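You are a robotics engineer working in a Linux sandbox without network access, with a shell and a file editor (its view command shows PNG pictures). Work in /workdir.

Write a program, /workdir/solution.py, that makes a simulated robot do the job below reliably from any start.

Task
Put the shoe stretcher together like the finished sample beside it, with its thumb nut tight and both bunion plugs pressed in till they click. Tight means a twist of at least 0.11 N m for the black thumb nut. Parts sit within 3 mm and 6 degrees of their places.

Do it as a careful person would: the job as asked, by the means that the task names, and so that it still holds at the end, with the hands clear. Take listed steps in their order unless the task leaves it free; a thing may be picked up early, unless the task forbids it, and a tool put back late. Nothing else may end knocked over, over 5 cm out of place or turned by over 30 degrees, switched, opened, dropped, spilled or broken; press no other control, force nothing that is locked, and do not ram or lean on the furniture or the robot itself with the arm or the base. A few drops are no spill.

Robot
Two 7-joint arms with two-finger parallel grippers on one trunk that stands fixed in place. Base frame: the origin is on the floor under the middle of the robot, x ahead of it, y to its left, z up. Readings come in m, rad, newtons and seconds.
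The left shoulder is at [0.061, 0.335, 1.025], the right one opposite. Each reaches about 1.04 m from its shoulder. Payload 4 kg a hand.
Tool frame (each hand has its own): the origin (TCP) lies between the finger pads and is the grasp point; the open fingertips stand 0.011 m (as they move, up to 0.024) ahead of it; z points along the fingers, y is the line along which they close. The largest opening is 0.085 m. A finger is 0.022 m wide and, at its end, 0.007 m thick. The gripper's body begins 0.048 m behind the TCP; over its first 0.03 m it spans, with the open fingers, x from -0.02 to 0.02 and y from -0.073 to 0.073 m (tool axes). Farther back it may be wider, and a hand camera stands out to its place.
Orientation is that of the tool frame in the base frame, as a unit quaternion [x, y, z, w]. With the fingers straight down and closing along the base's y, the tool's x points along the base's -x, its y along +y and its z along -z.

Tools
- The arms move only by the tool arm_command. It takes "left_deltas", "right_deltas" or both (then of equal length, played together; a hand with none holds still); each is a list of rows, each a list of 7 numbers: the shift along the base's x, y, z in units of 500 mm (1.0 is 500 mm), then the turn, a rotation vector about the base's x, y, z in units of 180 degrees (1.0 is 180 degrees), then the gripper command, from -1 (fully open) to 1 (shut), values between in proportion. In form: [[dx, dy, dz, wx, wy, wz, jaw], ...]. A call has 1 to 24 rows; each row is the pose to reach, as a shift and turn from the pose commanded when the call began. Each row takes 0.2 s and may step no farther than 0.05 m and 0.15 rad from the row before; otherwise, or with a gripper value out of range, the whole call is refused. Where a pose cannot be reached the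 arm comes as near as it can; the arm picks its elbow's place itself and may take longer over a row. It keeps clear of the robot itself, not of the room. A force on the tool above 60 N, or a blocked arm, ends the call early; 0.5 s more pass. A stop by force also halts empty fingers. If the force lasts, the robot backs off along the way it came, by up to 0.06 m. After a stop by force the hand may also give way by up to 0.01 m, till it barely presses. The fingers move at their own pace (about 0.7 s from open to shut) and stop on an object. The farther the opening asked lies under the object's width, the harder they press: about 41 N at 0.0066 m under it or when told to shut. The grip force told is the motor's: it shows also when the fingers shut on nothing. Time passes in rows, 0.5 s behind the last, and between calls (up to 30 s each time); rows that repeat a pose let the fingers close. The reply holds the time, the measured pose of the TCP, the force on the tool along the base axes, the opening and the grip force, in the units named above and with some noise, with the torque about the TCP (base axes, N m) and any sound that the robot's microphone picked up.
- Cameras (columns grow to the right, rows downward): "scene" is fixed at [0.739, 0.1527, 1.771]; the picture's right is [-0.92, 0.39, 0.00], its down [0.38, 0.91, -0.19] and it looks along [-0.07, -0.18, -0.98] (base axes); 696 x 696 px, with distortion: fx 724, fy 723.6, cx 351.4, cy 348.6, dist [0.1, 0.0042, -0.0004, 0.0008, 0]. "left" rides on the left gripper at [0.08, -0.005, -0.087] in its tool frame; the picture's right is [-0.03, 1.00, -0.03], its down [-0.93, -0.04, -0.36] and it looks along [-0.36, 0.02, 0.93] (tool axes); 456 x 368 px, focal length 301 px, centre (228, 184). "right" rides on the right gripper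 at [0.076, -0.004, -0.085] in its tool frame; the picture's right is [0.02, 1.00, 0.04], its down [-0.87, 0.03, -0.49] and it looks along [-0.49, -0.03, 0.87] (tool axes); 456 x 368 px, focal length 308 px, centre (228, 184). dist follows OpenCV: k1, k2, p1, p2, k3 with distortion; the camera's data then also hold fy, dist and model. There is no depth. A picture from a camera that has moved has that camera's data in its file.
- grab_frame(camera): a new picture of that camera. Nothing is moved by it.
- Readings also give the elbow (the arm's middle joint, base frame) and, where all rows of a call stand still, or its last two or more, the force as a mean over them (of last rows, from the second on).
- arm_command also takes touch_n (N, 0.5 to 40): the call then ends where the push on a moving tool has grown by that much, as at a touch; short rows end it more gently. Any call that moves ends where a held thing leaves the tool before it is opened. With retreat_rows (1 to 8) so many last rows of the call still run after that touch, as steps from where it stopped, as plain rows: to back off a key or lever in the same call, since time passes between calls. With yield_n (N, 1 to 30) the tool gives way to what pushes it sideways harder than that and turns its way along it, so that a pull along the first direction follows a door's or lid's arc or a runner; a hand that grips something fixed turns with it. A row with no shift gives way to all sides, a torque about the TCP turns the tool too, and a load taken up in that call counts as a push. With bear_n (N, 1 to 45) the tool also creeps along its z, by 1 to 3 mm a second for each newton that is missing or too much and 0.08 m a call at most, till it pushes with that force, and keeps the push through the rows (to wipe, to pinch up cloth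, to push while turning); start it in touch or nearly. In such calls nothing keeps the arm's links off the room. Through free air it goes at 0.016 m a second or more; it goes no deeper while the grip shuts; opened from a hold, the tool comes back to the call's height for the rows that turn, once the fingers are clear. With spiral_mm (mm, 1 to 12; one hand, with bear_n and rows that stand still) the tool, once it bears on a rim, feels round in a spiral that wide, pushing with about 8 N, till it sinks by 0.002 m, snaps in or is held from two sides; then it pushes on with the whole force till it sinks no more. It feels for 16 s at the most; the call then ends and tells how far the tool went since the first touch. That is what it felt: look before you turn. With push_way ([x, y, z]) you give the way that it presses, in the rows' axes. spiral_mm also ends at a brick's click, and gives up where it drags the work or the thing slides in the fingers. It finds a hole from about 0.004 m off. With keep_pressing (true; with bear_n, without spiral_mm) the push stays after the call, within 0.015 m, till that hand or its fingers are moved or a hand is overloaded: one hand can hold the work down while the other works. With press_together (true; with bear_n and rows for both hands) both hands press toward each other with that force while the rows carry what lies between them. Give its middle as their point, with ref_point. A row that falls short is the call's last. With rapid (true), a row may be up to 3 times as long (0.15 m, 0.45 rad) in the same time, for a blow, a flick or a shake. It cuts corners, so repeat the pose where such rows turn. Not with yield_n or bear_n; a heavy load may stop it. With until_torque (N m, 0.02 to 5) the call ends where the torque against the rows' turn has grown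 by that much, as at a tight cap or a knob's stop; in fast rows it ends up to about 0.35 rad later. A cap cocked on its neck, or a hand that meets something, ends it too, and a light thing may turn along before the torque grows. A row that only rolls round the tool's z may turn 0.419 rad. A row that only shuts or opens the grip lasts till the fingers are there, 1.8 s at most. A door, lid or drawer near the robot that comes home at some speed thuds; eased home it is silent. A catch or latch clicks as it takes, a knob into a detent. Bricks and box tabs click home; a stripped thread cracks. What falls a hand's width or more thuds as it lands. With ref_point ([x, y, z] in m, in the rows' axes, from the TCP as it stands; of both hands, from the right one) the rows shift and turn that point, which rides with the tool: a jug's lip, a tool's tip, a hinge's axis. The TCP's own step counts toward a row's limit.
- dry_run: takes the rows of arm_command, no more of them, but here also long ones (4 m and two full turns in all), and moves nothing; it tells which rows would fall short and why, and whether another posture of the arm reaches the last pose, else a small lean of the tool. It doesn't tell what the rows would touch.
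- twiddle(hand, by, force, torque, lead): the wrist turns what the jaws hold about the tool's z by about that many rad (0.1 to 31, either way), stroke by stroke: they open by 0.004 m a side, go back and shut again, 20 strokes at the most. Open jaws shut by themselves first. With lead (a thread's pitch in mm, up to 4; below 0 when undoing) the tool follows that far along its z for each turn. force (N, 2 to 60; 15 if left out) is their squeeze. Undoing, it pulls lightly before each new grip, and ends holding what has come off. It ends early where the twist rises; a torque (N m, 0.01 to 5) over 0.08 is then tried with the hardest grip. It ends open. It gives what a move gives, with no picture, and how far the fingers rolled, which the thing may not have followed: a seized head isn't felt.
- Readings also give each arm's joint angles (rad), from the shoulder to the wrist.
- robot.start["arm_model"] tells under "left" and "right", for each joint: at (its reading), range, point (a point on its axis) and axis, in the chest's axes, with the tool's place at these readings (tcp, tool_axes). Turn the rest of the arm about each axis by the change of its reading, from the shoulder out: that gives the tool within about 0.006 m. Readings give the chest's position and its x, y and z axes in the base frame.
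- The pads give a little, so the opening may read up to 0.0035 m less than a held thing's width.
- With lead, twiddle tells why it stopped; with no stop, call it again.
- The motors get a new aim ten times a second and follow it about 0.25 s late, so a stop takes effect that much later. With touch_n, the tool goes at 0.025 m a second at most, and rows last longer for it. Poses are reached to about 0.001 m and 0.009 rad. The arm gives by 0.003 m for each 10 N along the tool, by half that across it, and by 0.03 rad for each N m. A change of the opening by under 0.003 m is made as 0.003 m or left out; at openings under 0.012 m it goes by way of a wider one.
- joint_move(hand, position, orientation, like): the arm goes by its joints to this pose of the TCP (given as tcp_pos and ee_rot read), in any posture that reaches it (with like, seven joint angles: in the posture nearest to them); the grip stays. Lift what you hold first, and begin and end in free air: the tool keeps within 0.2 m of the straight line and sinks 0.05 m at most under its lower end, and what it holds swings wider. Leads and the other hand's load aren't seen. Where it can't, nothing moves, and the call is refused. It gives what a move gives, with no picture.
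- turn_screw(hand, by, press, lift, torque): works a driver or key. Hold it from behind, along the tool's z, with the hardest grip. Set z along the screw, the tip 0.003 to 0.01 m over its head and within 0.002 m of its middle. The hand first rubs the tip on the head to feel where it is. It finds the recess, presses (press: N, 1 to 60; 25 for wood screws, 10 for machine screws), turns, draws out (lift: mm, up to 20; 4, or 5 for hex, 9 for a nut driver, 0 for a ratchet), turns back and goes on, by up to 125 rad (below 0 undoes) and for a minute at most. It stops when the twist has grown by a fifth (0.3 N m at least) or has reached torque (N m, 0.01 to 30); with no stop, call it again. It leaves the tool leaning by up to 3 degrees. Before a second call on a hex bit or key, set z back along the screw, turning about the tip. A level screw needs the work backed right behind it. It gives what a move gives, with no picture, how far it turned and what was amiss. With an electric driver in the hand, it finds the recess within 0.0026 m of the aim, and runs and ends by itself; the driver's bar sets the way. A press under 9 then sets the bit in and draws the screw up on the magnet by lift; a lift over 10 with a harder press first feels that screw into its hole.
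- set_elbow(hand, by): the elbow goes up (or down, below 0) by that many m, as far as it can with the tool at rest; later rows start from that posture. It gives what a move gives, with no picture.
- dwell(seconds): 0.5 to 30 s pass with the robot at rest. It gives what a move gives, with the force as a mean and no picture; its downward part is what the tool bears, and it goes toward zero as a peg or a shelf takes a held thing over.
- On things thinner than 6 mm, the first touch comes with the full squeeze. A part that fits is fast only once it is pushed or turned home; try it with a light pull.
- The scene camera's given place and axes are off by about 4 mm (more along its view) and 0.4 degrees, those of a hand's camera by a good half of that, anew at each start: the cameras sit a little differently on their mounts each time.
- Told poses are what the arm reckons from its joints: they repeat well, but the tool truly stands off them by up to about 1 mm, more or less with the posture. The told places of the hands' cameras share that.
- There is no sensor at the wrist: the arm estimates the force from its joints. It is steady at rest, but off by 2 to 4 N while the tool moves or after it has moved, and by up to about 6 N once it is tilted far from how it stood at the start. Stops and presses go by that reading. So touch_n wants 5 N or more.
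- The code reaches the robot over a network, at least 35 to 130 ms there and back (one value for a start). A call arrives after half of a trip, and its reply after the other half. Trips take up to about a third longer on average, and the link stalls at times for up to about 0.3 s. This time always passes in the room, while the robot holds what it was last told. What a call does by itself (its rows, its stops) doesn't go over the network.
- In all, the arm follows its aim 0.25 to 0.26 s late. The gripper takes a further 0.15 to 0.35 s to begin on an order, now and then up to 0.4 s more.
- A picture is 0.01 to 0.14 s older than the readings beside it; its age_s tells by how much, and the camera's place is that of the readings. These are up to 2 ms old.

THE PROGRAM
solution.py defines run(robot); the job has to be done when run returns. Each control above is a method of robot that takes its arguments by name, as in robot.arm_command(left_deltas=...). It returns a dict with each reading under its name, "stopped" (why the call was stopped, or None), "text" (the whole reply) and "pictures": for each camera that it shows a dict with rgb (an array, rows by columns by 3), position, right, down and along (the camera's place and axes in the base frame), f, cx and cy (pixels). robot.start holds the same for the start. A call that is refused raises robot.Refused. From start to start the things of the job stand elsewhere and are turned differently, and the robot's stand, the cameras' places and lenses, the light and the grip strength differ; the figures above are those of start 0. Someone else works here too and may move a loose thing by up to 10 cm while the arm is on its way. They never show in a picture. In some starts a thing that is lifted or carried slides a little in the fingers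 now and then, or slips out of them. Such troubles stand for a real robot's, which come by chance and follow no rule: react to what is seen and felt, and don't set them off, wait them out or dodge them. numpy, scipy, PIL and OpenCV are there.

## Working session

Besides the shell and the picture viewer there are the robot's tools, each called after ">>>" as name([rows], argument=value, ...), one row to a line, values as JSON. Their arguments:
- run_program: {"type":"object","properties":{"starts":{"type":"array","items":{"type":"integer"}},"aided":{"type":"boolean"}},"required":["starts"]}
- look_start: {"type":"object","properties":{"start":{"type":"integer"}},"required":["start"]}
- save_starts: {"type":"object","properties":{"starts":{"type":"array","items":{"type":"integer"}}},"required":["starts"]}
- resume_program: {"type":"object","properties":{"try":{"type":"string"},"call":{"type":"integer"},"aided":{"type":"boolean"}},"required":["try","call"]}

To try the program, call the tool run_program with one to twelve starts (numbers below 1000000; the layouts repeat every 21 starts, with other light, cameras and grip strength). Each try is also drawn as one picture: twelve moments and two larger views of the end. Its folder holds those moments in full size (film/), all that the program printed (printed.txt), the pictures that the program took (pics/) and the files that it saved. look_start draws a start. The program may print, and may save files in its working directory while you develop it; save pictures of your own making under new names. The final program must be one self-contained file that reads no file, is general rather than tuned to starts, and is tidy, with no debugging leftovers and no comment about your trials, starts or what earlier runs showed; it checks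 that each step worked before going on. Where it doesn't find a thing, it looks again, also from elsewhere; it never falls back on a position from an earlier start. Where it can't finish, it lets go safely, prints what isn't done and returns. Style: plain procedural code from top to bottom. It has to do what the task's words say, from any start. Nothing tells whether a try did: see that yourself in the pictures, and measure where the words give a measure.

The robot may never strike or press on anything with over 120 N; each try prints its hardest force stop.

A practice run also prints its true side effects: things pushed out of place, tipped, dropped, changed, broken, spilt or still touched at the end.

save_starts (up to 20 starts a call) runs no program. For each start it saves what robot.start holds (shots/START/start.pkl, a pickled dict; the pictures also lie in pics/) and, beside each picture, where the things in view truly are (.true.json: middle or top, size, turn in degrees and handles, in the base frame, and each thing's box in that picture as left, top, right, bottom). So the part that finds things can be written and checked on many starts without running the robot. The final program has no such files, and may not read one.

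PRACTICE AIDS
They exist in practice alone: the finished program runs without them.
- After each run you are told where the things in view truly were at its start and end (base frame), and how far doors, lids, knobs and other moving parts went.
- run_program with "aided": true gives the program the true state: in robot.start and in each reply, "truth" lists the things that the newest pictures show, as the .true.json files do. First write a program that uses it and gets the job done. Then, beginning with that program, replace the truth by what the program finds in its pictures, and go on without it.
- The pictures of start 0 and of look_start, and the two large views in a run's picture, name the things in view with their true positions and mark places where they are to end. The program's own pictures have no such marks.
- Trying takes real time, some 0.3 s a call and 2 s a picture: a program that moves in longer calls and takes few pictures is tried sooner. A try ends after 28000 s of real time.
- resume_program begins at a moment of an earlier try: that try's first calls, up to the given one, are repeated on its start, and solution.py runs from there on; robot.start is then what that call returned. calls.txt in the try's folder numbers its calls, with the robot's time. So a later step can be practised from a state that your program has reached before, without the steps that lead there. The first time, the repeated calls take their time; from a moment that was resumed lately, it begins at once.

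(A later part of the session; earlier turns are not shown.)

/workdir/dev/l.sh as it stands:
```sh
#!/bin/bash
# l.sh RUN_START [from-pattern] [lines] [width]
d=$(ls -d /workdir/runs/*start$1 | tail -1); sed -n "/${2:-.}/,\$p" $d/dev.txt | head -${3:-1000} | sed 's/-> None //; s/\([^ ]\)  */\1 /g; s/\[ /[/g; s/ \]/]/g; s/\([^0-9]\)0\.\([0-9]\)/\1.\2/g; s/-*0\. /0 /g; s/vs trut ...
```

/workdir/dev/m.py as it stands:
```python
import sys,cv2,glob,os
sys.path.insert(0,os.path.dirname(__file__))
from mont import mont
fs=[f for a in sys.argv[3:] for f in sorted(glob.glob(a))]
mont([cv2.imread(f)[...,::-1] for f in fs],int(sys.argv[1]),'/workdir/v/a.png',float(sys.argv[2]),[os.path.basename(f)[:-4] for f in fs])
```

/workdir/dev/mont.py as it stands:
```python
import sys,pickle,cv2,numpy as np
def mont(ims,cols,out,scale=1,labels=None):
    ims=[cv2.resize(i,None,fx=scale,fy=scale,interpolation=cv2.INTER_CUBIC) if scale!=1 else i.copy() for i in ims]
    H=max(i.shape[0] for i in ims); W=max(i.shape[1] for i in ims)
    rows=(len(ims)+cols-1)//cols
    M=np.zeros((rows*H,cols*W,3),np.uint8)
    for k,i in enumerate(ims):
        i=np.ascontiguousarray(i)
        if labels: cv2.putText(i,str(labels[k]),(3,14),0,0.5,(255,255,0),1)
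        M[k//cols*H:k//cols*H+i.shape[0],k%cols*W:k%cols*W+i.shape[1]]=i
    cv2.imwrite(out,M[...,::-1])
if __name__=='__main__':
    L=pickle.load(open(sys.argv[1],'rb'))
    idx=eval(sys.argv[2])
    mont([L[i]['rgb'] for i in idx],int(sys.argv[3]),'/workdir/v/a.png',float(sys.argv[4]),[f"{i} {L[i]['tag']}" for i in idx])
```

```bash
cd /workdir && python dev/m.py 2 0.9 runs/022_start5/o008* runs/022_start5/o009* runs/022_start11/o005* runs/022_start6/o009* && cat src/30_fit.py src/35_find.py
```

```text
# ---------------------------------------------------------------- fitting shapes to pictures

COLOUR_AXES = np.array([[1 / 3, 1 / 3, 1 / 3], [1.6, -1.6, 0], [0.5, 0.5, -1]], np.float32).T


def told_camera(picture):
    T = shift(*picture['position'])
    T[:3, :3] = Rotation.from_matrix(np.array([picture['right'], picture['down'], picture['along']]).T).as_matrix()
    return T


def make_view(picture, T):
    """A picture with its camera's pose and the shapes that are known to be in the way.

    light is linear; tint is logarithmic: red less green, blue less green, and brightness.
    """
    rgb = picture['rgb'].astype(np.float32)
    red, green, blue = cv2.split(np.log(cv2.GaussianBlur(rgb, (0, 0), 0.9) + 8))
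    return dict(picture, T=T, light=cv2.GaussianBlur((rgb / 255) ** 2.2, (0, 0), 0.6), cover=[],
                tint=np.dstack([red - green, blue - green, (red + green + blue) / 3]))


def project(view, points):
    c = (np.asarray(points) - view['T'][:3, 3]) @ view['T'][:3, :3]
    depth = np.maximum(c[..., 2], 1e-3)
    x, y = c[..., 0] / depth, c[..., 1] / depth
    if view.get('dist') is not None:
        k1, k2, p1, p2, k3 = view['dist']
        r = np.minimum(x * x + y * y, 1.0)
        gain = 1 + r * (k1 + r * (k2 + r * k3))
        x, y = x * gain + 2 * p1 * x * y + p2 * (r + 2 * x * x), y * gain + p1 * (r + 2 * y * y) + 2 * p2 * x * y
    return np.stack([view['f'] * x + view['cx'] - 0.5, view.get('fy', view['f']) * y + view['cy'] - 0.5], -1)


def in_picture(view, pixels, border=3):
    rows, columns = view['rgb'].shape[:2]
    return np.all((pixels > border) & (pixels < np.array([columns, rows]) - 1 - border), -1)


def read_pixels(image, pixels):
    pixels = pixels.astype(np.float32)
    return cv2.remap(image, pixels[..., 0], pixels[..., 1], cv2.INTER_LINEAR, borderMode=cv2.BORDER_REPLICATE)


def hidden(points, eye, shape, margin):
    """Which points the shape, grown by the margin, hides from the eye."""
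    result = np.zeros(len(points), bool)
    rays = (points - eye) / norm(points - eye, axis=1, keepdims=True)
    for piece in shape:
        middle = piece['v'].mean(0)
        radius = norm(piece['v'] - middle, axis=1).max() + abs(margin)
        near = np.sum((middle - eye) ** 2) - (rays @ (middle - eye)) ** 2 < radius ** 2
        if 'planes' in piece and near.any():
            planes = piece['planes']
            a = points[near] @ planes[:, :3].T + planes[:, 3] - margin
            b = planes[:, :3] @ eye + planes[:, 3] - margin
            t = a / (a - b + 1e-15)
            enters = np.where(a > 0, np.where(b > 0, 2, t), 0).max(1)
            result[near] |= enters < np.where((a <= 0) & (b > 0), t, 1).min(1)
    return result


def outline_points(shape, eye, gap):
    """Points along the edges of a shape that the eye sees, and the edges' directions."""
    points, ways = [np.zeros((0, 3))], [np.zeros((0, 3))]
    for piece in shape:
        sight = unit(eye - piece['v'].mean(0))
        if 'planes' in piece:
            front = np.sum(piece['normals'] * (eye - piece['a']), 2) > 0
            shown = (front[0] != front[1]) | (front[0] & piece['sharp'])
        else:
            shown = np.full(len(piece['a']), sight @ piece['facing'] > 0.35)
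        if shown.any():
            start, way = piece['a'][shown], (piece['b'] - piece['a'])[shown]
            length = norm(np.cross(way, sight), axis=1) + 1e-9
            end = np.cumsum(length)
            along = np.arange(gap / 2, end[-1], gap)
            k = np.searchsorted(end, along)
            found = start[k] + way[k] * (1 - (end[k] - along) / length[k])[:, None]
            others = [other for other in shape if other is not piece]
            seen = ~hidden(found, eye, others, -0.15 * MM if 'planes' in piece else -1.5 * MM)
            points.append(found[seen])
            ways.append(way[k][seen])
    return np.vstack(points), np.vstack(ways)


def nearest_edges(view, pixels, normals, reach):
    """How far along each normal the picture has an edge, and how clear that edge is (0 to 1)."""
    steps = np.arange(-2 * reach - 1, 2 * reach + 1.01, 0.5)
    lines = pixels[:, None] + normals[:, None] * steps[:, None]
    across = (normals[:, ::-1] * [-1, 1])[:, None]
    light = sum(read_pixels(view['light'], lines + k * across) for k in (-1.2, 0, 1.2)) / 3
    slope = norm((light[:, 2:] - light[:, :-2]) @ COLOUR_AXES, axis=2)
    steps, inner = steps[2:-2], slope[:, 1:-1]
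    contrast = (inner / (light[:, 2:-2].mean(2) + 0.02)) ** 2 * (inner >= slope[:, :-2]) * (inner > slope[:, 2:])
    k = np.argmax(contrast / (contrast + 0.04) * np.exp(-0.5 * (steps / reach) ** 2), 1)
    row = np.arange(len(k))
    before, peak, after = slope[row, k], slope[row, k + 1], slope[row, k + 2]
    offset = steps[k] + 0.25 * np.clip((before - after) / (before - 2 * peak + after - 1e-9), -1, 1)
    return offset, contrast[row, k] / (contrast[row, k] + 0.01)


def match_edges(view, shape, T, reach):
    """The shape's visible edge points, their normals in the picture, and the edges found near them."""
    eye = view['T'][:3, 3]
    points, ways = outline_points(shape, put(inv(T), eye), min(2.5 * apart(T, view['T']) / view['f'], 2 * MM))
    points = put(T, points)
    pixels = project(view, points)
    seen = in_picture(view, pixels) & ~hidden(points, eye, view['cover'], MM)
    if seen.sum() < 8:
        return None
    points, pixels = points[seen], pixels[seen]
    along = project(view, points + 1e-3 * ways[seen] @ T[:3, :3].T) - pixels
    normals = along[:, ::-1] * [1, -1] / (norm(along, axis=1, keepdims=True) + 1e-15)
    return (points, normals) + nearest_edges(view, pixels, normals, reach)


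def fit(views, shape, start, leeway, reaches=(6, 4, 3, 2, 1.5, 1), frame=None, growth=1e-6):
    """Moves a shape from its start till its edges lie on those in the views.

    leeway: how far it is likely to be off along and about the axes of the frame (the base's axes at the
    shape's origin, if none is given); growth: how far its size is.
    Gives the pose, the share of its edges that the views bear out, the factor on its size, and how much speaks for it all.
    """
    frame = shift(*start[:3, 3]) if frame is None else frame
    stiffness = 1 / (np.r_[leeway, growth] + 1e-7) ** 2
    x, share = np.zeros(7), 0.0
    for reach in reaches:
        change = pose_change(frame, x)
        nudges = [pose_change(frame, x + 1e-6 * axis) @ inv(change) for axis in np.eye(7)]
        rows = []
        for view in views:
            match = match_edges(view, shape, change @ start, reach)
            if match:
                points, normals, offset, clarity = match
                drift = project(view, np.array([put(nudge, points) for nudge in nudges])) - project(view, points)
                rows.append(np.c_[np.sum(drift * normals, 2).T / 1e-6, -offset, clarity])
        if not rows:
            return start, 0.0, 1.0, 0.0
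        rows = np.vstack(rows)
        slopes, miss, clarity = rows[:, :7], rows[:, 7], rows[:, 8]
        for _ in range(3):
            weight = clarity / (1 + (miss / (0.4 * reach)) ** 2) / 4
            step = -np.linalg.solve(slopes.T @ (slopes * weight[:, None]) + np.diag(stiffness),
                                    slopes.T @ (weight * miss) + stiffness * x)
            x, miss = x + step, miss + slopes @ step
        share = np.mean(clarity * (np.abs(miss) < 1))
    return pose_change(frame, np.r_[x[:6], 0]) @ start, share, 1 + x[6], share ** 2 * len(rows)


def best_fit(views, shape, starts, *arguments, **options):
    return max((fit(views, shape, start, *arguments, **options) for start in starts), key=lambda found: found[3])[:3]


def pose_change(frame, x):
    return frame @ shift(*x[:3]) @ turn(*x[3:6]) @ np.diag([1 + x[6]] * 3 + [1]) @ inv(frame)


# ---------------------------------------------------------------- finding things in pictures

# The ranges of a material's tint, less the tint of the board.
WOOD = (0.30, -0.60, -0.35), (0.80, -0.02, 1.30)
BRASS = (0.28, -2.00, -0.60), (0.80, -0.45, 0.90)
BLACK = (0.10, 0.02, -1.60), (0.32, 0.30, 0.10)
STEEL = (0.12, 0.00, -1.60), (0.31, 0.24, 0.70)
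WHITE = (0.10, -0.05, 0.35), (0.34, 0.22, 2.00)
MATERIALS = {SAMPLE: [WOOD, BRASS, STEEL], LABEL: [WHITE, STEEL], SPINDLE: [STEEL], 'long toe block': [WOOD],
             'short toe block': [WOOD], HEEL: [WOOD], HOLDER: [WOOD], BRIDGE: [BRASS], NUT: [BLACK],
             PLUGS[0]: [WHITE], PLUGS[1]: [WHITE]}


def grid(half_x, half_y, cell):
    x, y = np.meshgrid(np.arange(-half_x, half_x, cell), np.arange(-half_y, half_y, cell))
    return np.dstack([x, y, 0 * x])


def on_level(eye, points, z):
    """Where the lines of sight through the points meet that height."""
    return eye + (points - eye) * (z - eye[2]) / (points - eye)[..., 2:]


def paint(image, pixels):
    hull = cv2.convexHull(np.clip(pixels * 16, -1e6, 1e6).round().astype(np.int32))
    cv2.fillConvexPoly(image, hull, 1.0, shift=4)


def find_board(view, height):
    """The pose of the green board, taken to lie at that height."""
    cell = 4 * MM
    points = grid(0.4, 0.8, cell) + [0.75, 0, height]
    pixels = project(view, points)
    tint, seen = cv2.blur(read_pixels(view['tint'], pixels), (3, 3)), in_picture(view, pixels)
    green = seen & (tint[..., 0] + tint[..., 1] < -0.2) & (tint[..., 0] < -0.08) & (tint[..., 1] > -0.45)
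    green &= tint[..., 2] < np.percentile(tint[seen][:, 2], 45)
    for _ in range(2):
        if green.sum() < 2000:
            raise Trouble('the board is not to be seen')
        off = tint - np.median(tint[green], 0)
        green = seen & (norm(off[..., :2], axis=2) < 0.08) & (np.abs(off[..., 2]) < 0.5)
        green = cv2.morphologyEx(green.astype(np.uint8), cv2.MORPH_OPEN, np.ones((3, 3)))
        labels = cv2.connectedComponents(cv2.morphologyEx(green, cv2.MORPH_CLOSE, np.ones((7, 7))))[1]
        green = labels == 1 + np.argmax(np.bincount(labels.ravel(), minlength=2)[1:])
    box = cv2.boxPoints(cv2.minAreaRect(points[green][:, :2].astype(np.float32)))
    along = max(box[1] - box[0], box[2] - box[1], key=norm)
    rough = shift(*box.mean(0), height) @ turn(z=np.arctan2(along[1], along[0]) % PI - PI)
    unseen = corners(BOARD)[:, 0].max() - norm(along) / 2
    starts = [rough @ shift(x) for x in np.linspace(-1, 1, 15) * (abs(unseen) + 0.012)]
    return best_fit([view], SHAPE[BOARD], starts, [0.02, 0.02, 0, 0, 0, 0.05], growth=0.02)[0]


def ground(point):
    """The height of the board or, beside it, of the table."""
    beside = np.any(np.abs(put(inv(PLACE[BOARD]), point)[:2]) > corners(BOARD).max(0)[:2])
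    return PLACE[BOARD][2, 3] + beside * corners(BOARD)[:, 2].min()


def resting(name, T):
    """The thing, turned as in T, with its middle over the origin and its lowest point on z = 0."""
    T = at(T, np.zeros(3))
    v = put(T, corners(name))
    return shift(*-(v.min(0) + v.max(0))[:2] / 2, -v[:, 2].min()) @ T


def ways_to_lie(name):
    """Turns of a thing that its bare outline does not tell apart."""
    if name in PLUGS:
        return [turn(), turn(y=PI)] + [turn(z=a) @ turn(y=PI / 2) for a in np.arange(8) * PI / 4]
    if name == NUT:
        return [turn()] + [turn(z=a) @ turn(y=0.7) for a in np.arange(6) * PI / 3]
    count = 8 if name == HEEL else 2 if name in TOES else 1
    return [turn(z=a) for a in np.arange(count) * 2 * PI / count]


def ways_to_tumble(name):
    """Turns that come near any way in which a fallen thing may lie."""
    steps, few = np.arange(-3, 9) * PI / 6, np.array([-1, 0, 1])
    headings, pitches, rolls = ((np.r_[0.14 * few, PI + 0.14 * few], 0.25 * few, steps) if name in TOES else
                                (steps, steps[:7], steps) if name == HEEL else
                                (steps[:6], steps[:7], 0.5 * few) if name == BRIDGE else
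                                (steps, steps[3:7] if name == NUT else steps[3:10], [0]))
    return [turn(z=a) @ turn(y=b) @ turn(x=c) for a, b, c in itertools.product(headings, pitches, rolls)]


def likeness(view, name, others):
    """How much each pixel looks like the thing's material (0 to 1); what is known to be something else does not."""
    board = project(view, put(PLACE[BOARD], grid(0.35, 0.15, 0.01)))
    taken = np.zeros(view['rgb'].shape[:2], np.float32)
    for piece in others + view['cover']:
        paint(taken, project(view, piece['v']))
    taken = cv2.dilate(taken, np.ones((3, 3)))
    bare = in_picture(view, board) & (read_pixels(taken, board) == 0)
    if bare.sum() < 20:
        return 0 * taken
    tint = view['tint'] - np.median(read_pixels(view['tint'], board)[bare], 0)
    materials = {material for part in [name] + STATE['built'] * (name == SPINDLE) for material in MATERIALS[part]}
    inside = [np.minimum(tint - low, high - tint) / [0.08, 0.1, 0.3] + 0.5 for low, high in materials]
    like = np.clip(inside, 0, 1).prod(3).max(0)
    if name in PLUGS:
        distance = (view['T'][2, 3] - PLACE[BOARD][2, 3]) / max(-view['T'][2, 2], 0.5)
        disc = cv2.getStructuringElement(cv2.MORPH_ELLIPSE, (int(0.021 * view['f'] / distance) | 1,) * 2)
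        cream = tint[..., 2] - 2 * tint[..., 1] + 2 * np.minimum(tint[..., 0], 0.26)
        like *= np.clip(cv2.morphologyEx((cream * like).astype(np.float32), cv2.MORPH_TOPHAT, disc) / 0.2 - 0.4, 0, 1)
    return (like * (1 - taken)).astype(np.float32)


def template(shape, sight, half, cell):
    """Weights that ask for the shape's silhouette to be filled and for a band round it to be empty."""
    inside = np.zeros((2 * half + 1,) * 2, np.float32)
    for piece in shape:
        paint(inside, (piece['v'][:, :2] - piece['v'][:, 2:] * sight[:2] / sight[2]) / cell + half)
    band = cv2.dilate(inside, np.ones((3, 3)), iterations=3) - inside
    return inside / inside.sum() - 0.7 * band / band.sum()


def candidates(view, name, others, count):
    """The places in the view whose colour and outline suit the thing best: (score, point, heading)."""
    shape = moved(SHAPE[name], resting(name, ways_to_lie(name)[0]))
    v = np.vstack([piece['v'] for piece in shape])
    radius, waist = norm(v[:, :2], axis=1).max(), min(v[:, 2].max() / 2, 0.02)
    cell = max(1.5 * MM, radius / 40)
    level = PLACE[BOARD] @ shift(z=waist)
    points = put(level, grid(0.45, 0.24, cell))
    pixels = project(view, points)
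    field = read_pixels(likeness(view, name, others), pixels) * in_picture(view, pixels, 0)
    headings = np.linspace(0, 2 * PI, int(radius / 1.5 / MM) if radius > 0.02 else 1, endpoint=False)
    sight = level[:3, :3].T @ view['T'][:3, 2]
    scores = np.array([cv2.filter2D(field, -1, template(moved(shape, turn(z=a) @ shift(z=-waist)), sight,
                                                        int((radius + waist) / cell) + 4, cell)) for a in headings])
    best, found = scores.max(0), []
    while len(found) < count and best.max() > 0.25:
        row, column = np.unravel_index(best.argmax(), best.shape)
        found.append((best[row, column], points[row, column], heading(level) + headings[scores[:, row, column].argmax()]))
        best[norm(points - points[row, column], axis=2) < min(1.2 * radius, 0.04)] = 0
    return found


def search(view, name, others):
    """Where the thing may lie in the view: (merit, pose), the likeliest first."""
    found = []
    for score, point, angle in candidates(view, name, others, 6 if name in PLUGS else 3):
        foot = on_level(view['T'][:3, 3], point, point[2] + ground(point) - PLACE[BOARD][2, 3])
        spot = shift(*foot[:2], ground(point)) @ turn(z=angle)
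        T, share, _ = best_fit([view], SHAPE[name], [spot @ resting(name, way) for way in ways_to_lie(name)],
                               [4 * MM, 4 * MM, 0, 0, 0, 0.3], (4, 3, 2, 1.5, 1, 1), growth=STATE['size doubt'])
        found.append((share * np.sqrt(score), T))
    return sorted(found, key=lambda result: -result[0])
```

View /workdir/v/a.png

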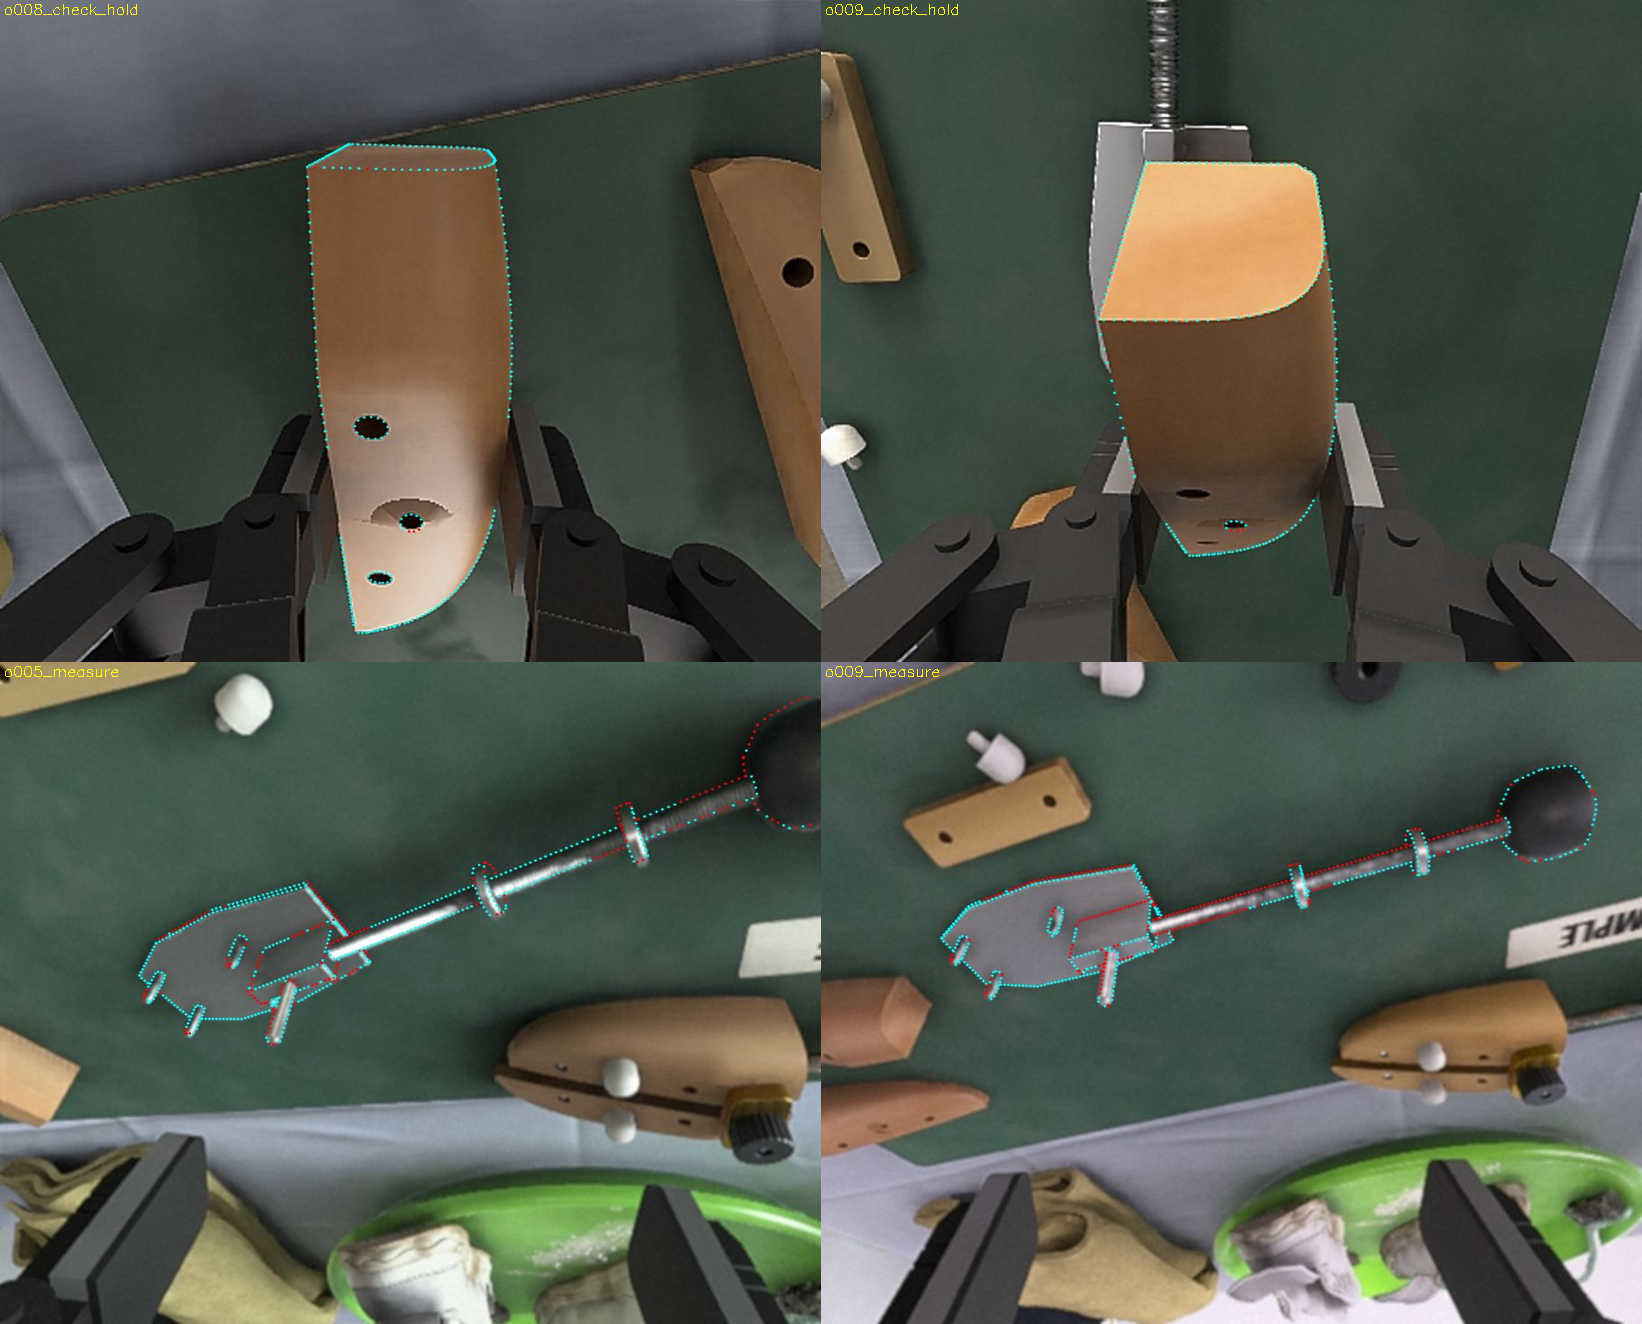

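```bash
cd /workdir && dev/l.sh 3 . 75 170
```

```text
size_up() #0 t=.0
 note_missing((spindle)) +sample [845. 362.] +label [775. 418.] +spindle [732. 119.] +long [700 -76.] +short toe [853. -84.] +heel block [567. 177.] +holder [629. 104.] +
 inspect(spindle) #6 t=10.2
  measure(spindle) -> ([739.9 112.7 731.9] r[0 0 -85.8], .5232, 1.007) share .52 moved [6.8 7.9 1.9] r[0 0 .9] T [-2.6 -1.7 1.9] o001
  measure(spindle) -> ([741.4 112.5 731.4] r[0 0 -86.6], .645, 1.018) share .64 moved [.3 1.4 -.5] r[0 0 -.8] T [-.3 -1.9 1.4] o002
 inspect -> .
 measure(spindle) -> ([741.4 112.5 731.4] r[0 0 -86.6], .6453, 1.018) share .65 moved [0 0 -.1] r[0 0 0.] T [-.3 -1.9 1.4] o003
 measure(spindle) -> ([741.5 112.5 731.3] r[0 0 -86.6], .648, 1) share .65 moved [0 0 -.1] r[0 0 0.] T [-.3 -1.9 1.3] o004
 measure(spindle) -> ([741.4 112.5 731.3] r[0 0 -86.6], .6488, 1) share .65 moved [0 0 0.] r[0 0 -0.] T [-.3 -1.9 1.3] o005
 note_missing((sample, label, holder)) +sample [854. 355.] +label [784. 411.] +long [710 -82.] +short toe [863. -90.] +heel block [579. 166.] +holder [639. 97.] +bridge p
fit_part(long) #15 t=32.5
 inspect(long) #16 t=32.5
  measure(long) -> ([708.5 -79.9 731.6] r[0 0 115.5], .8807, 1) share .89 moved [2.6 .1 .1] r[.4 0 -.9] T [.8 1.2 1.5] o006
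 inspect -> .
 plan_stopover(long, [0 0 0.] r[0 0 0.], [708.5 -79.9 731.6] r[0 0 115.5]) -> (right, G<[-8.1 10.2 29.1] r[180 0 0.] c.6 o56>, [701. -92.9 731.3] r[0 0 5.8])
 take(right, long, G<[-8.1 10.2 29.1] r[180 0 0.] c.6 o56>) #22 t=45.8
  lower 8N -> False left [-.1 .1 .2] dF [-1. -.1 .8] #32
 take share .93 moved [-.4 .2 -.2] r[0 0 .2] T [.7 -.2 1.4] o007
 lay_down(right, [701. -92.9 731.3] r[0 0 5.8]) #34 t=64.1
  lower 6N -> True left [.4 .1 3.2] dF [-1.2 -.9 3.2] #36
fit_part -> False
fit_part(long) #39 t=75.1
 inspect(long) #43 t=82.9
  measure(long) -> ([702.1 -92.5 732.3] r[0 0 5.1], .961, 1) share .98 moved [1.1 .4 .2] r[.6 -.4 -.4] T [-.7 .8 2.2] o008
 inspect -> .
 take(left, long, G<[-12.5 10.2 29.5] r[173.2 0 48.9] c.8 o56>) #50 t=92.1
  lower 8N -> False left [.4 0 -.5] dF [.2 -.5 2.2] #65
 take share .91 moved [.3 -.6 -1.1] r[0 0 .4] T [-.5 .4 1.2] o009
 put_on(left, [56.6 14.7 2.9] r[0 0 -0.]) #67 t=122.7
  check_hold(left) share .96 moved [0 .1 -.2] r[-.5 .3 .3] T [.4 -.1 1.4] o010
  check_hold(left) share .36 moved [-3.2 -.3 -1.2] r[-1.5 16.3 -1.2] T [-.3 .8 20.8] o011
  sight_spindle(long) share .90 moved [-.2 -.4 .1] r[0 0 -.2] T [-.4 -1.7 1.5] o012
  lower 10N -> False left [.2 -.8 -.1] dF [.2 .2 2.2] #76
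  check_hold(left) share .96 moved [.1 -.1 -0.] r[-.3 -.1 -0.] T [.2 1. 1.7] o013
  sight_spindle(long) share .91 moved [-.1 .2 -0.] r[0 0 0.] T [-1.2 -1.8 1.1] o014
   miss [1. 2.2 22.5]
  lower 7N -> True left [.3 -.2 25.3] dF [-2.9 1.6 -7.5] #82
  check_hold(left) share .97 moved [0 0 0.] r[-.1 0 0.] T [0 .5 1.6] o015
  sight_spindle(long) share .90 moved [-.9 -.4 -0.] r[0 0 -0.] T [-.6 -.9 1.1] o016
   miss [1.2 .7 22.4]
  check_hold(left) share .97 moved [0 0 0.] r[-.1 0 0.] T [-.3 .6 2.7] o017
  sight_spindle(long) share .92 moved [-.6 -.1 -0.] r[0 0 -0.] T [-.7 -1.3 1.1] o018
   miss [.2 .7 24.3]
  lower 7N -> True left [0 .5 25.1] dF [.9 .3 -5.1] #90
  check_hold(left) share .98 moved [0 0 0.] r[0 0 0.] T [-.2 .6 1.4] o019
  sight_spindle(long) share .92 moved [-1.6 -.1 -0.] r[0 0 -0.] T [-1. -1.8 1.1] o020
   miss [1. .2 22.1]
  check_hold(left) share .97 moved [0 0 0.] r[0 0 -0.] T [-.6 1.5 2.2] o021
  sight_spindle(long) share .86 moved [-1.5 .6 -0.] r[0 0 0.] T [-.4 -1.2 1.1] o022
   miss [.5 -.9 24.]
  lower 7N -> True left [-1.5 0 25.5] dF [-.4 .9 -6.7] #98
  check_hold(left) share .97 moved [0 0 0.] r[0 0 0.] T [-.2 .8 1.7] o023
  sight_spindle(long) share .93 moved [-.6 -.5 -0.] r[0 0 -0.] T [-.9 -.7 1.1] o024
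   miss [1.1 -1. 22.5]
  check_hold(left) share .97 moved [0 0 0.] r[0 0 0.] T [.1 1. 2.] o025
  sight_spindle(long) share .87 moved [-.4 -.8 0.] r[0 0 -0.] T [-.7 -1.4 1.1] o026
   miss [1. -.6 24.7]
  lower 7N -> True left [.1 -.9 25.6] dF [.7 3.1 -9.3] #106
  check_hold(left) share .97 moved [0 0 -0.] r[0 0 0.] T [0 .6 1.6] o027
  sight_spindle(long) share .90 moved [-.2 .2 -0.] r[0 0 -0.] T [-1.5 -1.1 1.1] o028
   miss [.3 0 22.4]
  check_hold(left) share .97 moved [0 0 -0.] r[0 0 0.] T [0 .9 1.5] o029
  sight_spindle(long) share .87 moved [-.1 0 -0.] r[0 0 -0.] T [-1.5 -1. 1.1] o030
   miss [.4 -.7 25.1]
  lower 7N -> True left [-.4 -.3 25.5] dF [2.6 -.1 -8.3] #114
  check_hold(left) share .97 moved [0 0 -0.] r[0 0 -0.] T [-.6 1.2 1.8] o031
  sight_spindle(long) share .92 moved [-.7 -.1 -0.] r[0 0 -0.] T [-.7 -1.4 1.1] o032
   miss [1. .5 22.6]
  check_hold(left) share .97 moved [0 0 0.] r[0 0 0.] T [-.3 .7 2.7] o033
  sight_spindle(long) share .95 moved [-1.1 .2 -0.] r[0 0 -0.] T [-1.6 -1.2 1.1] o034
   miss [.7 .7 24.5]
  lower 7N -> True left [.1 .1 26.1] dF [-.4 .4 -8.9] #122
  check_hold(left) share .98 moved [0 0 0.] r[-.1 0 0.] T [-.5 1.2 2.4] o035
  sight_spindle(long) share .91 moved [-.3 .3 -0.] r[0 0 -0.] T [-.3 -.9 1.1] o036
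   miss [.2 -.9 23.1]
```

```bash
cd /workdir && sed -n '76,92p' runs/022_start3/calls.txt | cut -c1-330; python dev/m.py 2 0.6 runs/022_start3/o015* runs/022_start3/o016*; dev/l.sh 8 fit_part 60 150
```

```text
76 137.3 s arm_command
77 137.3 s grab_frame
78 138.4 s arm_command
79 139.4 s arm_command
80 140.4 s arm_command
81 141.3 s arm_command
82 142.7 s arm_command
83 142.8 s grab_frame
84 143.8 s arm_command
85 143.9 s grab_frame
86 145.0 s arm_command
87 146.0 s arm_command
88 146.9 s arm_command
89 147.9 s arm_command
90 149.3 s arm_command
91 149.3 s grab_frame
92 150.4 s arm_command
fit_part(long) #15 t=34.5
 inspect(long) #16 t=34.5
  measure(long) -> ([648.1 -167.3 737.] r[0 0 32.2], .9118, 1) share .91 moved [-.2 -.8 1.8] r[-1. -.3 -0.] T [1.6 -1.5 .8] o006
 inspect -> .
 plan_stopover(long, [0 0 0.] r[0 0 0.], [648.1 -167.3 737.] r[0 0 32.2]) -> (right, G<[-8.1 10.1 29.1] r[180 0 0.] c.2 o55>, [649.6 -130.4 735.2] r[0
 take(right, long, G<[-8.1 10.1 29.1] r[180 0 0.] c.2 o55>) #22 t=47.9
  lower 8N -> False left [0 0 -.6] dF [-.7 -.2 .1] #34
 take share .86 moved [-1.3 1.5 -.5] r[0 0 .6] T [-.3 -1.1 .5] o007
 lay_down(right, [649.6 -130.4 735.2] r[0 0 1.9]) #36 t=71.0
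  lower 6N -> True left [.1 -.5 4.5] dF [.3 .2 .9] #38
fit_part -> False
fit_part(long) #41 t=79.9
 note_missing((spindle, long)) +heel [682. 434.]
 inspect(long) #45 t=87.8
  measure(long) -> ([651.8 -131.2 737.] r[0 0 2.], .7793, 1) share .86 moved [2.6 -.6 -.5] r[0 -.8 0.] T [1.6 -1.5 .8] o008
  measure(long) -> ([651.8 -131.2 737.] r[0 0 2.], .7809, 1) share .86 moved [.3 -.1 -.1] r[-.2 -.6 0.] T [1.6 -1.5 .8] o009
 inspect -> .
 take(left, long, G<[-12.4 10.1 29.5] r[173.2 0 48.9] c.8 o55>) #52 t=96.9
  lower 8N -> False left [-.1 -.1 0.] dF [.2 .8 .9] #67
 take share .95 moved [-1.5 1.2 -.6] r[0 0 -.2] T [0 -.3 .5] o010
 put_on(left, [56.3 14.6 2.8] r[0 0 0.]) #69 t=127.6
  check_hold(left) share .98 moved [-.2 .1 -.1] r[-.4 .2 -.2] T [-.1 -.6 .4] o011
  check_hold(left) share .35 moved [-2.4 0 -1.9] r[-.6 14.2 -.4] T [-.6 .2 16.9] o012
  sight_spindle(long) share .83 moved [-3.9 1.6 -.4] r[0 0 -.5] T [.5 .4 -1.2] o013
  lower 10N -> False left [-.2 0 .1] dF [.9 -.3 1.3] #82
  check_hold(left) share .95 moved [-.1 -.1 .1] r[-.3 .1 0.] T [.1 .3 .3] o014
  sight_spindle(long) share .91 moved [0 .1 -0.] r[0 0 0.] T [.5 .5 -1.2] o015
   miss [-.2 2.1 22.7]
  lower 7N -> True left [-.2 -.1 23.8] dF [-1.1 -.7 -3.7] #88
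  check_hold(left) share .95 moved [0 0 .2] r[-.1 0 0.] T [-.8 -.1 .4] o016
  sight_spindle(long) share .89 moved [-.9 -.9 -0.] r[0 0 -0.] T [.3 -1. -1.2] o017
   miss [1.1 .7 21.]
  check_hold(left) share .95 moved [0 0 .1] r[-.1 0 0.] T [.1 .4 .6] o018
  sight_spindle(long) share .88 moved [-.8 .5 -0.] r[0 0 0.] T [.5 -.1 -1.2] o019
   miss [1. 1.7 23.8]
  lower 7N -> True left [.1 -.7 23.8] dF [-1.4 1. -6.7] #96
  check_hold(left) share .96 moved [0 -.1 .1] r[-.1 0 0.] T [.1 -.1 .4] o020
  sight_spindle(long) share .89 moved [-.5 -.4 -0.] r[0 0 -0.] T [-.1 -.8 -1.2] o021
   miss [1.1 0 20.9]
  check_hold(left) share .95 moved [0 0 .1] r[-.1 0 0.] T [-.8 .1 .8] o022
  sight_spindle(long) share .88 moved [0 -.2 0.] r[0 0 0.] T [-.3 -.8 -1.2] o023
   miss [-.1 -.5 24.5]
  lower 7N -> True left [.7 .1 23.9] dF [.2 -.4 -4.3] #104
  check_hold(left) share .95 moved [0 0 0.] r[-.1 .1 0.] T [-.7 .2 .6] o024
  sight_spindle(long) share .86 moved [-1. .5 -0.] r[0 0 0.] T [.9 -.7 -1.2] o025
   miss [2. .1 21.1]
  check_hold(left) share .95 moved [0 0 0.] r[0 0 0.] T [-.5 .4 .5] o026
  sight_spindle(long) share .92 moved [-.3 -.3 -0.] r[0 0 0.] T [.5 -.5 -1.2] o027
   miss [2.8 -.5 24.1]
  lower 7N -> True left [-.1 1. 24.9] dF [-1.4 5. -7.] #112
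  check_hold(left) share .95 moved [0 0 .1] r[0 .1 0.] T [-.2 .7 .3] o028
  sight_spindle(long) share .86 moved [-2.2 .4 -0.] r[0 0 0.] T [.1 -.4 -1.2] o029
   miss [.4 -.2 21.9]
  check_hold(left) share .95 moved [0 0 0.] r[0 0 0.] T [-.1 1.1 1.3] o030
  sight_spindle(long) share .89 moved [-.6 .2 -0.] r[0 0 -0.] T [.1 .3 -1.2] o031
   miss [-.2 -.6 24.5]
  lower 7N -> True left [.1 -.7 25.1] dF [-.6 2.5 -7.6] #120
  check_hold(left) share .95 moved [0 0 0.] r[0 0 0.] T [-.5 .6 1.] o032
  sight_spindle(long) share .86 moved [-.2 -.1 0.] r[0 0 0.] T [-.1 -.6 -1.2] o033
   miss [.8 .7 22.1]
```

View /workdir/runs/022_start3/film.png

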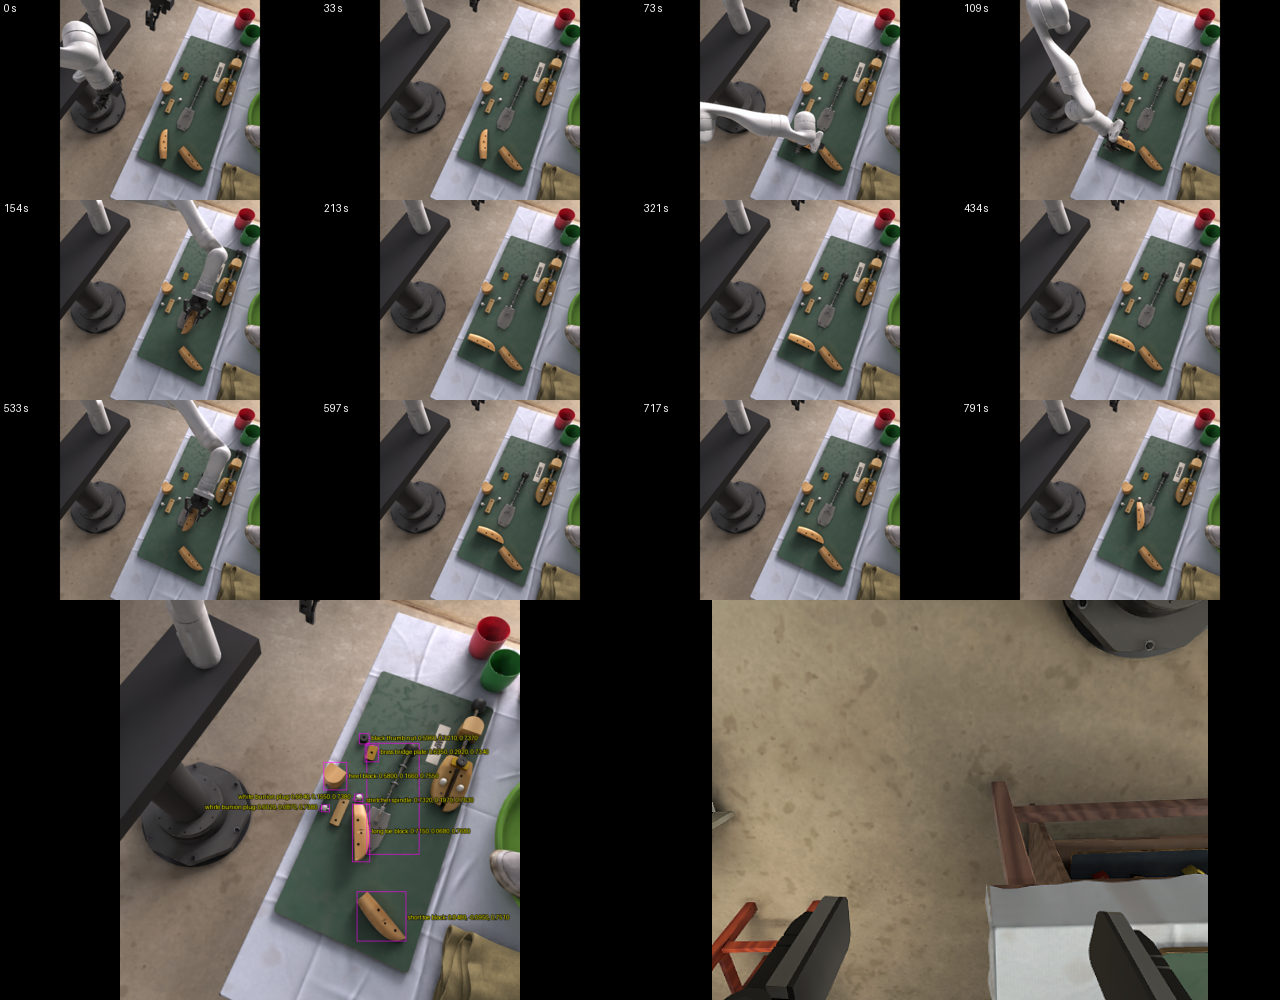

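```bash
cd /workdir && dev/l.sh 8 'fit_part(thumb' 50 190; echo ....; dev/l.sh 0 'fit_part(first' 200 150 | grep -v 'sight_spindle\|check_hold' | head -90
```

```text
fit_part(thumb nut) #343 t=534.0
 inspect(thumb nut) #346 t=547.2
  measure(thumb nut) -> ([533. 173.3 735.2] r[0 0 -88.8], .5318, 1) share .57 moved [-.1 -.8 .1] r[.1 -2.6 -1.2] T [1. 1.1 -.7] o082
  measure(thumb nut) -> ([533. 173.3 735.2] r[0 0 -89.8], .5407, 1) share .58 moved [.5 0 .1] r[.2 -2.6 -.8] T [1. 1.1 -.7] o083
  measure(thumb nut) -> ([533. 173.3 735.3] r[0 0 -90.3], .5456, 1) share .57 moved [.5 0 .1] r[.1 -2.7 -.3] T [1. 1.1 -.6] o084
 inspect -> RAISED
fit_part -> RAISED
thumb nut: the thumb nut is not where it seemed to be
clear_hands() #353 t=554.9
fit_part(thumb nut) #355 t=561.3
fit_part -> RAISED
thumb nut: the thumb nut is nowhere to be seen
clear_hands() #383 t=611.8
fit_part(thumb nut) #384 t=615.5
 note_missing((spindle, thumb nut)) +thumb nut [534. 173.]
 inspect(thumb nut) #385 t=615.5
  measure(thumb nut) -> ([533.1 173.1 735.3] r[0 0 -89.8], .573, 1) share .57 moved [.1 -.8 .2] r[-.3 -2.2 -2.] T [1. 1. -.5] o085
  measure(thumb nut) -> ([533.1 173.1 735.3] r[0 0 -89.6], .5781, 1) share .58 moved [-.1 0 -.1] r[0 0 -0.] T [1.1 1.1 -.7] o086
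  measure(thumb nut) -> ([533.1 173.1 735.3] r[0 0 30.5], .5564, 1) share .57 moved [-.9 -.4 2.8] r[-1.1 -2.1 -.5] T [1. 1. -.7] o087
 inspect -> RAISED
fit_part -> RAISED
thumb nut: the thumb nut is not where it seemed to be
clear_hands() #392 t=623.6
fit_part(thumb nut) #394 t=631.7
 note_missing((spindle, thumb nut)) +thumb nut [630 232.]
 inspect(thumb nut) #395 t=631.7
  measure(thumb nut) -> ([630.2 232.3 743.3] r[-53. 12.5 145.3], 0, 1) share .00 moved [0 0 0.] r[0 0 0.] T [94.4 62.1 5.7] o088
  measure(thumb nut) -> ([630.2 232.3 743.3] r[-53. 12.5 145.3], 0, 1) share .00 moved [0 0 0.] r[0 0 0.] T [94.4 62.1 5.7] o089
  measure(thumb nut) -> ([583.8 219.1 804.1] r[53.8 81.7 -49.3], .2623, 1) share .26 moved [-.2 -.4 1.1] r[3.1 -5. -1.3] T [54.5 41.1 61.1] o090
 inspect -> RAISED
fit_part -> RAISED
thumb nut: the thumb nut is not where it seemed to be
clear_hands() #402 t=639.5
fit_part(thumb nut) #404 t=646.0
 note_missing((spindle, thumb nut)) +thumb nut [650 237.]
 inspect(thumb nut) #407 t=649.4
  measure(thumb nut) -> ([652.5 235. 735.7] r[-52.8 12.6 144.2], .2281, 1) share .23 moved [1.2 .9 -.4] r[-.3 0 -.1] T [116.8 64.9 -1.8] o091
  measure(thumb nut) -> ([650.6 225.5 740.9] r[-58.3 12.3 145.1], .2393, 1) share .24 moved [4.3 1.1 .5] r[-.5 3.6 -.1] T [114.5 55.3 3.1] o092
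  measure(thumb nut) -> ([630.9 231.6 763.9] r[1. 42.1 45.1], .4252, 1) share .43 moved [.5 2.1 .2] r[1.6 -1.2 .2] T [102.9 61.2 26.3] o093
 inspect -> RAISED
fit_part -> RAISED
thumb nut: the thumb nut is not where it seemed to be
clear_hands() #414 t=656.7
fit_part(thumb nut) #416 t=664.0
 note_missing((spindle, thumb nut)) +thumb nut [806. 532.]
 inspect(thumb nut) #439 t=703.7
  measure(thumb nut) -> ([806.9 541.8 732.3] r[34.3 33.1 -87.8], .153, 1) share .15 moved [-1.6 .7 -.5] r[0 2.8 -.2] T [274.8 365.3 -5.5] o094
  measure(thumb nut) -> ([807.5 542.9 732.4] r[36.4 35.6 -86.5], .1351, 1) share .14 moved [-.9 .5 -.7] r[-.6 3. .4] T [275.3 366.2 -5.6] o095
  measure(thumb nut) -> ([809.1 544.1 731.8] r[33.5 35.6 -86.2], .1469, 1) share .15 moved [-.4 1.6 -1.3] r[-1.9 -1.9 -.1] T [277.2 367.5 -6.1] o096
 inspect -> RAISED
....
fit_part(first plug) #401 t=866.8
 inspect(first plug) #404 t=880.7
  measure(first plug) -> ([668.8 -178.5 740.3] r[118.3 4.6 -132.6], .7104, 1) share .71 moved [2.5 5.8 -5.1] r[-5. -6.5 -.5] T [3.7 -.7 -1.4] o073
  measure(first plug) -> ([669.2 -178.5 739.7] r[114.8 8.5 -133.5], .7424, 1) share .74 moved [.5 0 -.5] r[-2.9 -2.1 -.6] T [4.1 -.8 -1.8] o074
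  measure(first plug) -> ([669.4 -178.4 739.5] r[113.8 10.1 -133.1], .7678, 1) share .77 moved [.2 0 -.3] r[-1.4 -.4 -0.] T [4.4 -.9 -2.1] o075
 inspect -> .
 take(right, first plug, G<[18.7 0 12.7] r[0 -114.1 -0.] c.8 o33>) #411 t=889.5
  lower 8N -> False left [.4 0 .2] dF [-.4 -.1 -.7] #423
 take share .78 moved [.4 .6 .7] r[.3 0 0.] T [4.7 .7 -2.6] o076
 put_on(right, [56. 21.5 29.4] r[0 0 0.]) #425 t=913.2
  lower 10N -> False left [0 -.9 .2] dF [-.1 .8 -.3] #436
   miss [.8 -.1 12.3]
  lower 12N -> True left [1. -.4 21.1] dF [-.5 -.3 1.5] #442
   miss [.3 1.1 9.1]
   miss [2.5 -.4 14.7]
  lower 12N -> True left [.4 .6 25.] dF [.3 -3.1 -13.] #450
   miss [-.7 .3 13.1]
   miss [-1.5 .6 15.2]
  lower 12N -> True left [.6 -2.9 24.4] dF [2.3 -3. -12.7] #458
   miss [3.7 .7 12.5]
   miss [3.5 -1.3 14.5]
  lower 12N -> True left [1.4 -1. 25.] dF [1.2 5.7 -13.3] #466
   miss [1. 1.3 13.1]
   miss [.2 .7 15.4]
  lower 12N -> True left [1.1 -.6 25.3] dF [-1.7 1.4 -15.5] #474
   miss [.5 1.6 13.5]
   miss [.3 2.1 15.6]
  lower 12N -> True left [1.6 -1.2 25.2] dF [-2.3 3.4 -15.3] #482
   miss [1.4 1.4 13.5]
 put_on -> RAISED
fit_part -> RAISED
first plug: the first plug does not go on
clear_hands() #484 t=974.3
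 lay_down(right, [669.4 -178.4 739.5] r[113. 8. -131.9]) #484 t=974.3
  lower 6N -> True left [-10.8 -3.2 211.8] dF [-.7 .2 -.6] #489
   #491 arm_command right [648.8 -183.4 935.8] r[-58.1 -3.4 -161.2] F[-4.2 5.6 -.8] M[.78 .54 -.88] q[-.431 2.084 -1.087 1.543 1.477 -1.698 1.021] ['h
  FOLLOW right at [569.9 -262. 967.1] r[87.4 48.4 109.6] [.23 2.22 -1.48] goal [380 -450 980.] r[0 180 0.] [.43 1.21 2.91] [-.754 1.93 -1.196 2.531 .6
   #496 joint_move right [380.2 -450.7 980.] r[-.4 179.9 .2] F[-1. .8 -.8] M[-.09 .02 -.14] q[-1.328 .817 -1.73 1.887 .808 1.464 2.566] ['hardest pres
fit_part(first plug) #496 t=1011.6
 inspect(first plug) #497 t=1011.6
  measure(first plug) -> ([653.1 -181.8 948.4] r[-3.7 94.2 3.8], .141, 1) share .14 moved [.6 .4 .5] r[-3. 4.3 .2] T [-13. 2.4 203.] o104
  measure(first plug) -> ([987.2 -413.1 734.9] r[53. 77. -54.1], .5355, 1) share .54 moved [-3.3 5.2 -.9] r[-2.2 -1.1 -0.] T [319.2 -231.8 -10.2] o105
  measure(first plug) -> ([987.6 -413.2 735.1] r[52.3 77.8 -53.3], .5256, 1) share .53 moved [-.2 .4 .3] r[-1.1 .3 -.1] T [319.7 -231.9 -10.] o106
 inspect -> RAISED
fit_part -> RAISED
first plug: the first plug is not where it seemed to be
clear_hands() #504 t=1020.3
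fit_part(first plug) #505 t=1028.2
 note_missing((spindle, first plug)) +first plug [675. -185.]
 inspect(first plug) #506 t=1028.2
  measure(first plug) -> ([668.8 -184.5 746.4] r[-179.7 8.5 .2], .8993, 1) share .90 moved [-3.7 -.5 -.7] r[.1 -.1 -.8] T [-.2 -.4 -1.7] o107
 inspect -> .
 plan_stopover(first plug, [0 0 0.] r[0 90 0.], [668.8 -184.5 746.4] r[-172. 52.9 .2]) -> (right, G<[15. 0 -10.4] r[0 -45.4 0.] c.5 o33>, [651.7 -181.
 take(right, first plug, G<[15. 0 -10.4] r[0 -45.4 0.] c.5 o33>) #513 t=1037.2
  lower 8N -> False left [.1 -.1 .5] dF [-2.1 -.4 1.9] #525
 take share .89 moved [0 -.2 -.4] r[0 0 0.] T [-.4 -.6 -1.3] o108
 lay_down(right, [651.7 -181.4 742.8] r[-69. -69.5 -69.]) #527 t=1057.9
  lower 6N -> True left [-.5 -.2 3.7] dF [.9 0 1.1] #529
fit_part -> False
fit_part(first plug) #532 t=1070.6
 inspect(first plug) #535 t=1076.9
  measure(first plug) -> ([652.1 -181.9 740.9] r[-65.8 -70.8 -68.8], .9593, 1) share .96 moved [-2.6 .8 -.4] r[2.2 1.1 -1.2] T [-.1 -.1 -1.1] o109
 inspect -> .
 take(right, first plug, G<[18.9 0 11.1] r[0 -109.5 -0.] c.4 o33>) #543 t=1087.6
  lower 8N -> False left [.6 .1 -.1] dF [-1. .9 -.2] #552
 take share .95 moved [.4 -.2 .3] r[-.5 0 -0.] T [-1.3 .1 -.7] o110
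 put_on(right, [56. 21.5 29.4] r[0 0 -0.]) #554 t=1106.6
  lower 10N -> False left [-.6 .2 .3] dF [.1 -.5 -.3] #565
   miss [-.2 -.5 12.3]
  lower 12N -> True left [.4 -.1 19.1] dF [-1. -2.3 1.3] #571
   miss [.5 .2 7.2]
 off_seat(first plug) #574 t=1129.0
 off_seat -> [-.2 0 6.8] r[.1 .1 -.1] share .97 moved [-.2 0 -1.2] r[.1 .1 -.1] T [-.4 -.3 -.4] o119
 press_home(first plug, [-.2 0 6.8] r[.1 .1 -.1]) #583 t=1148.4
   #604 arm_command right [716.7 -95.5 801.2] r[175.2 39.7 -.7] F[-.4 1.4 15.9] M[-.18 .04 -.15] q[.129 1.391 -1.264 .552 1.218 1.576 -.208] ['heard: 
  press(right, 48, .01279) -> True
 press_home -> True
 off_seat(first plug) #606 t=1182.4
 off_seat -> [0 -.2 .3] r[0 -1.8 -.1] share .97 moved [0 -.2 -5.] r[0 -1.8 -.1] T [-.1 -.8 -.2] o122
fit_part -> True
fit_part(second plug) #615 t=1203.0
 inspect(second plug) #619 t=1215.0
  measure(second plug) -> ([607.4 -6.7 740.8] r[101.7 40.4 -103.9], .9461, 1) share .95 moved [2. -6. .2] r[4.5 -.8 -1.] T [.3 -.5 -1.1] o123
 inspect -> .
 plan_stopover(second plug, [607.4 -6.7 740.8] r[101.8 39.4 -103.3], [607.4 -6.7 740.8] r[101.8 39.4 -103.3]) -> (right, G<[-18.4 0 3.2] r[-71.9 68.6 
 take(right, second plug, G<[-18.4 0 3.2] r[-71.9 68.6 -70.9] c2.2 o39>) #626 t=1224.0
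  lower 8N -> False left [.2 0 -.2] dF [1.5 .1 1.3] #638
 take share .94 moved [0 -.6 .1] r[.2 0 -0.] T [-.1 -.1 -1.2] o124
 lay_down(right, [628.8 -6.3 742.8] r[-98.5 43.1 99.9]) #640 t=1246.2
  lower 6N -> False left [-.2 .4 .1] dF [.6 -.8 -.6] #643
```

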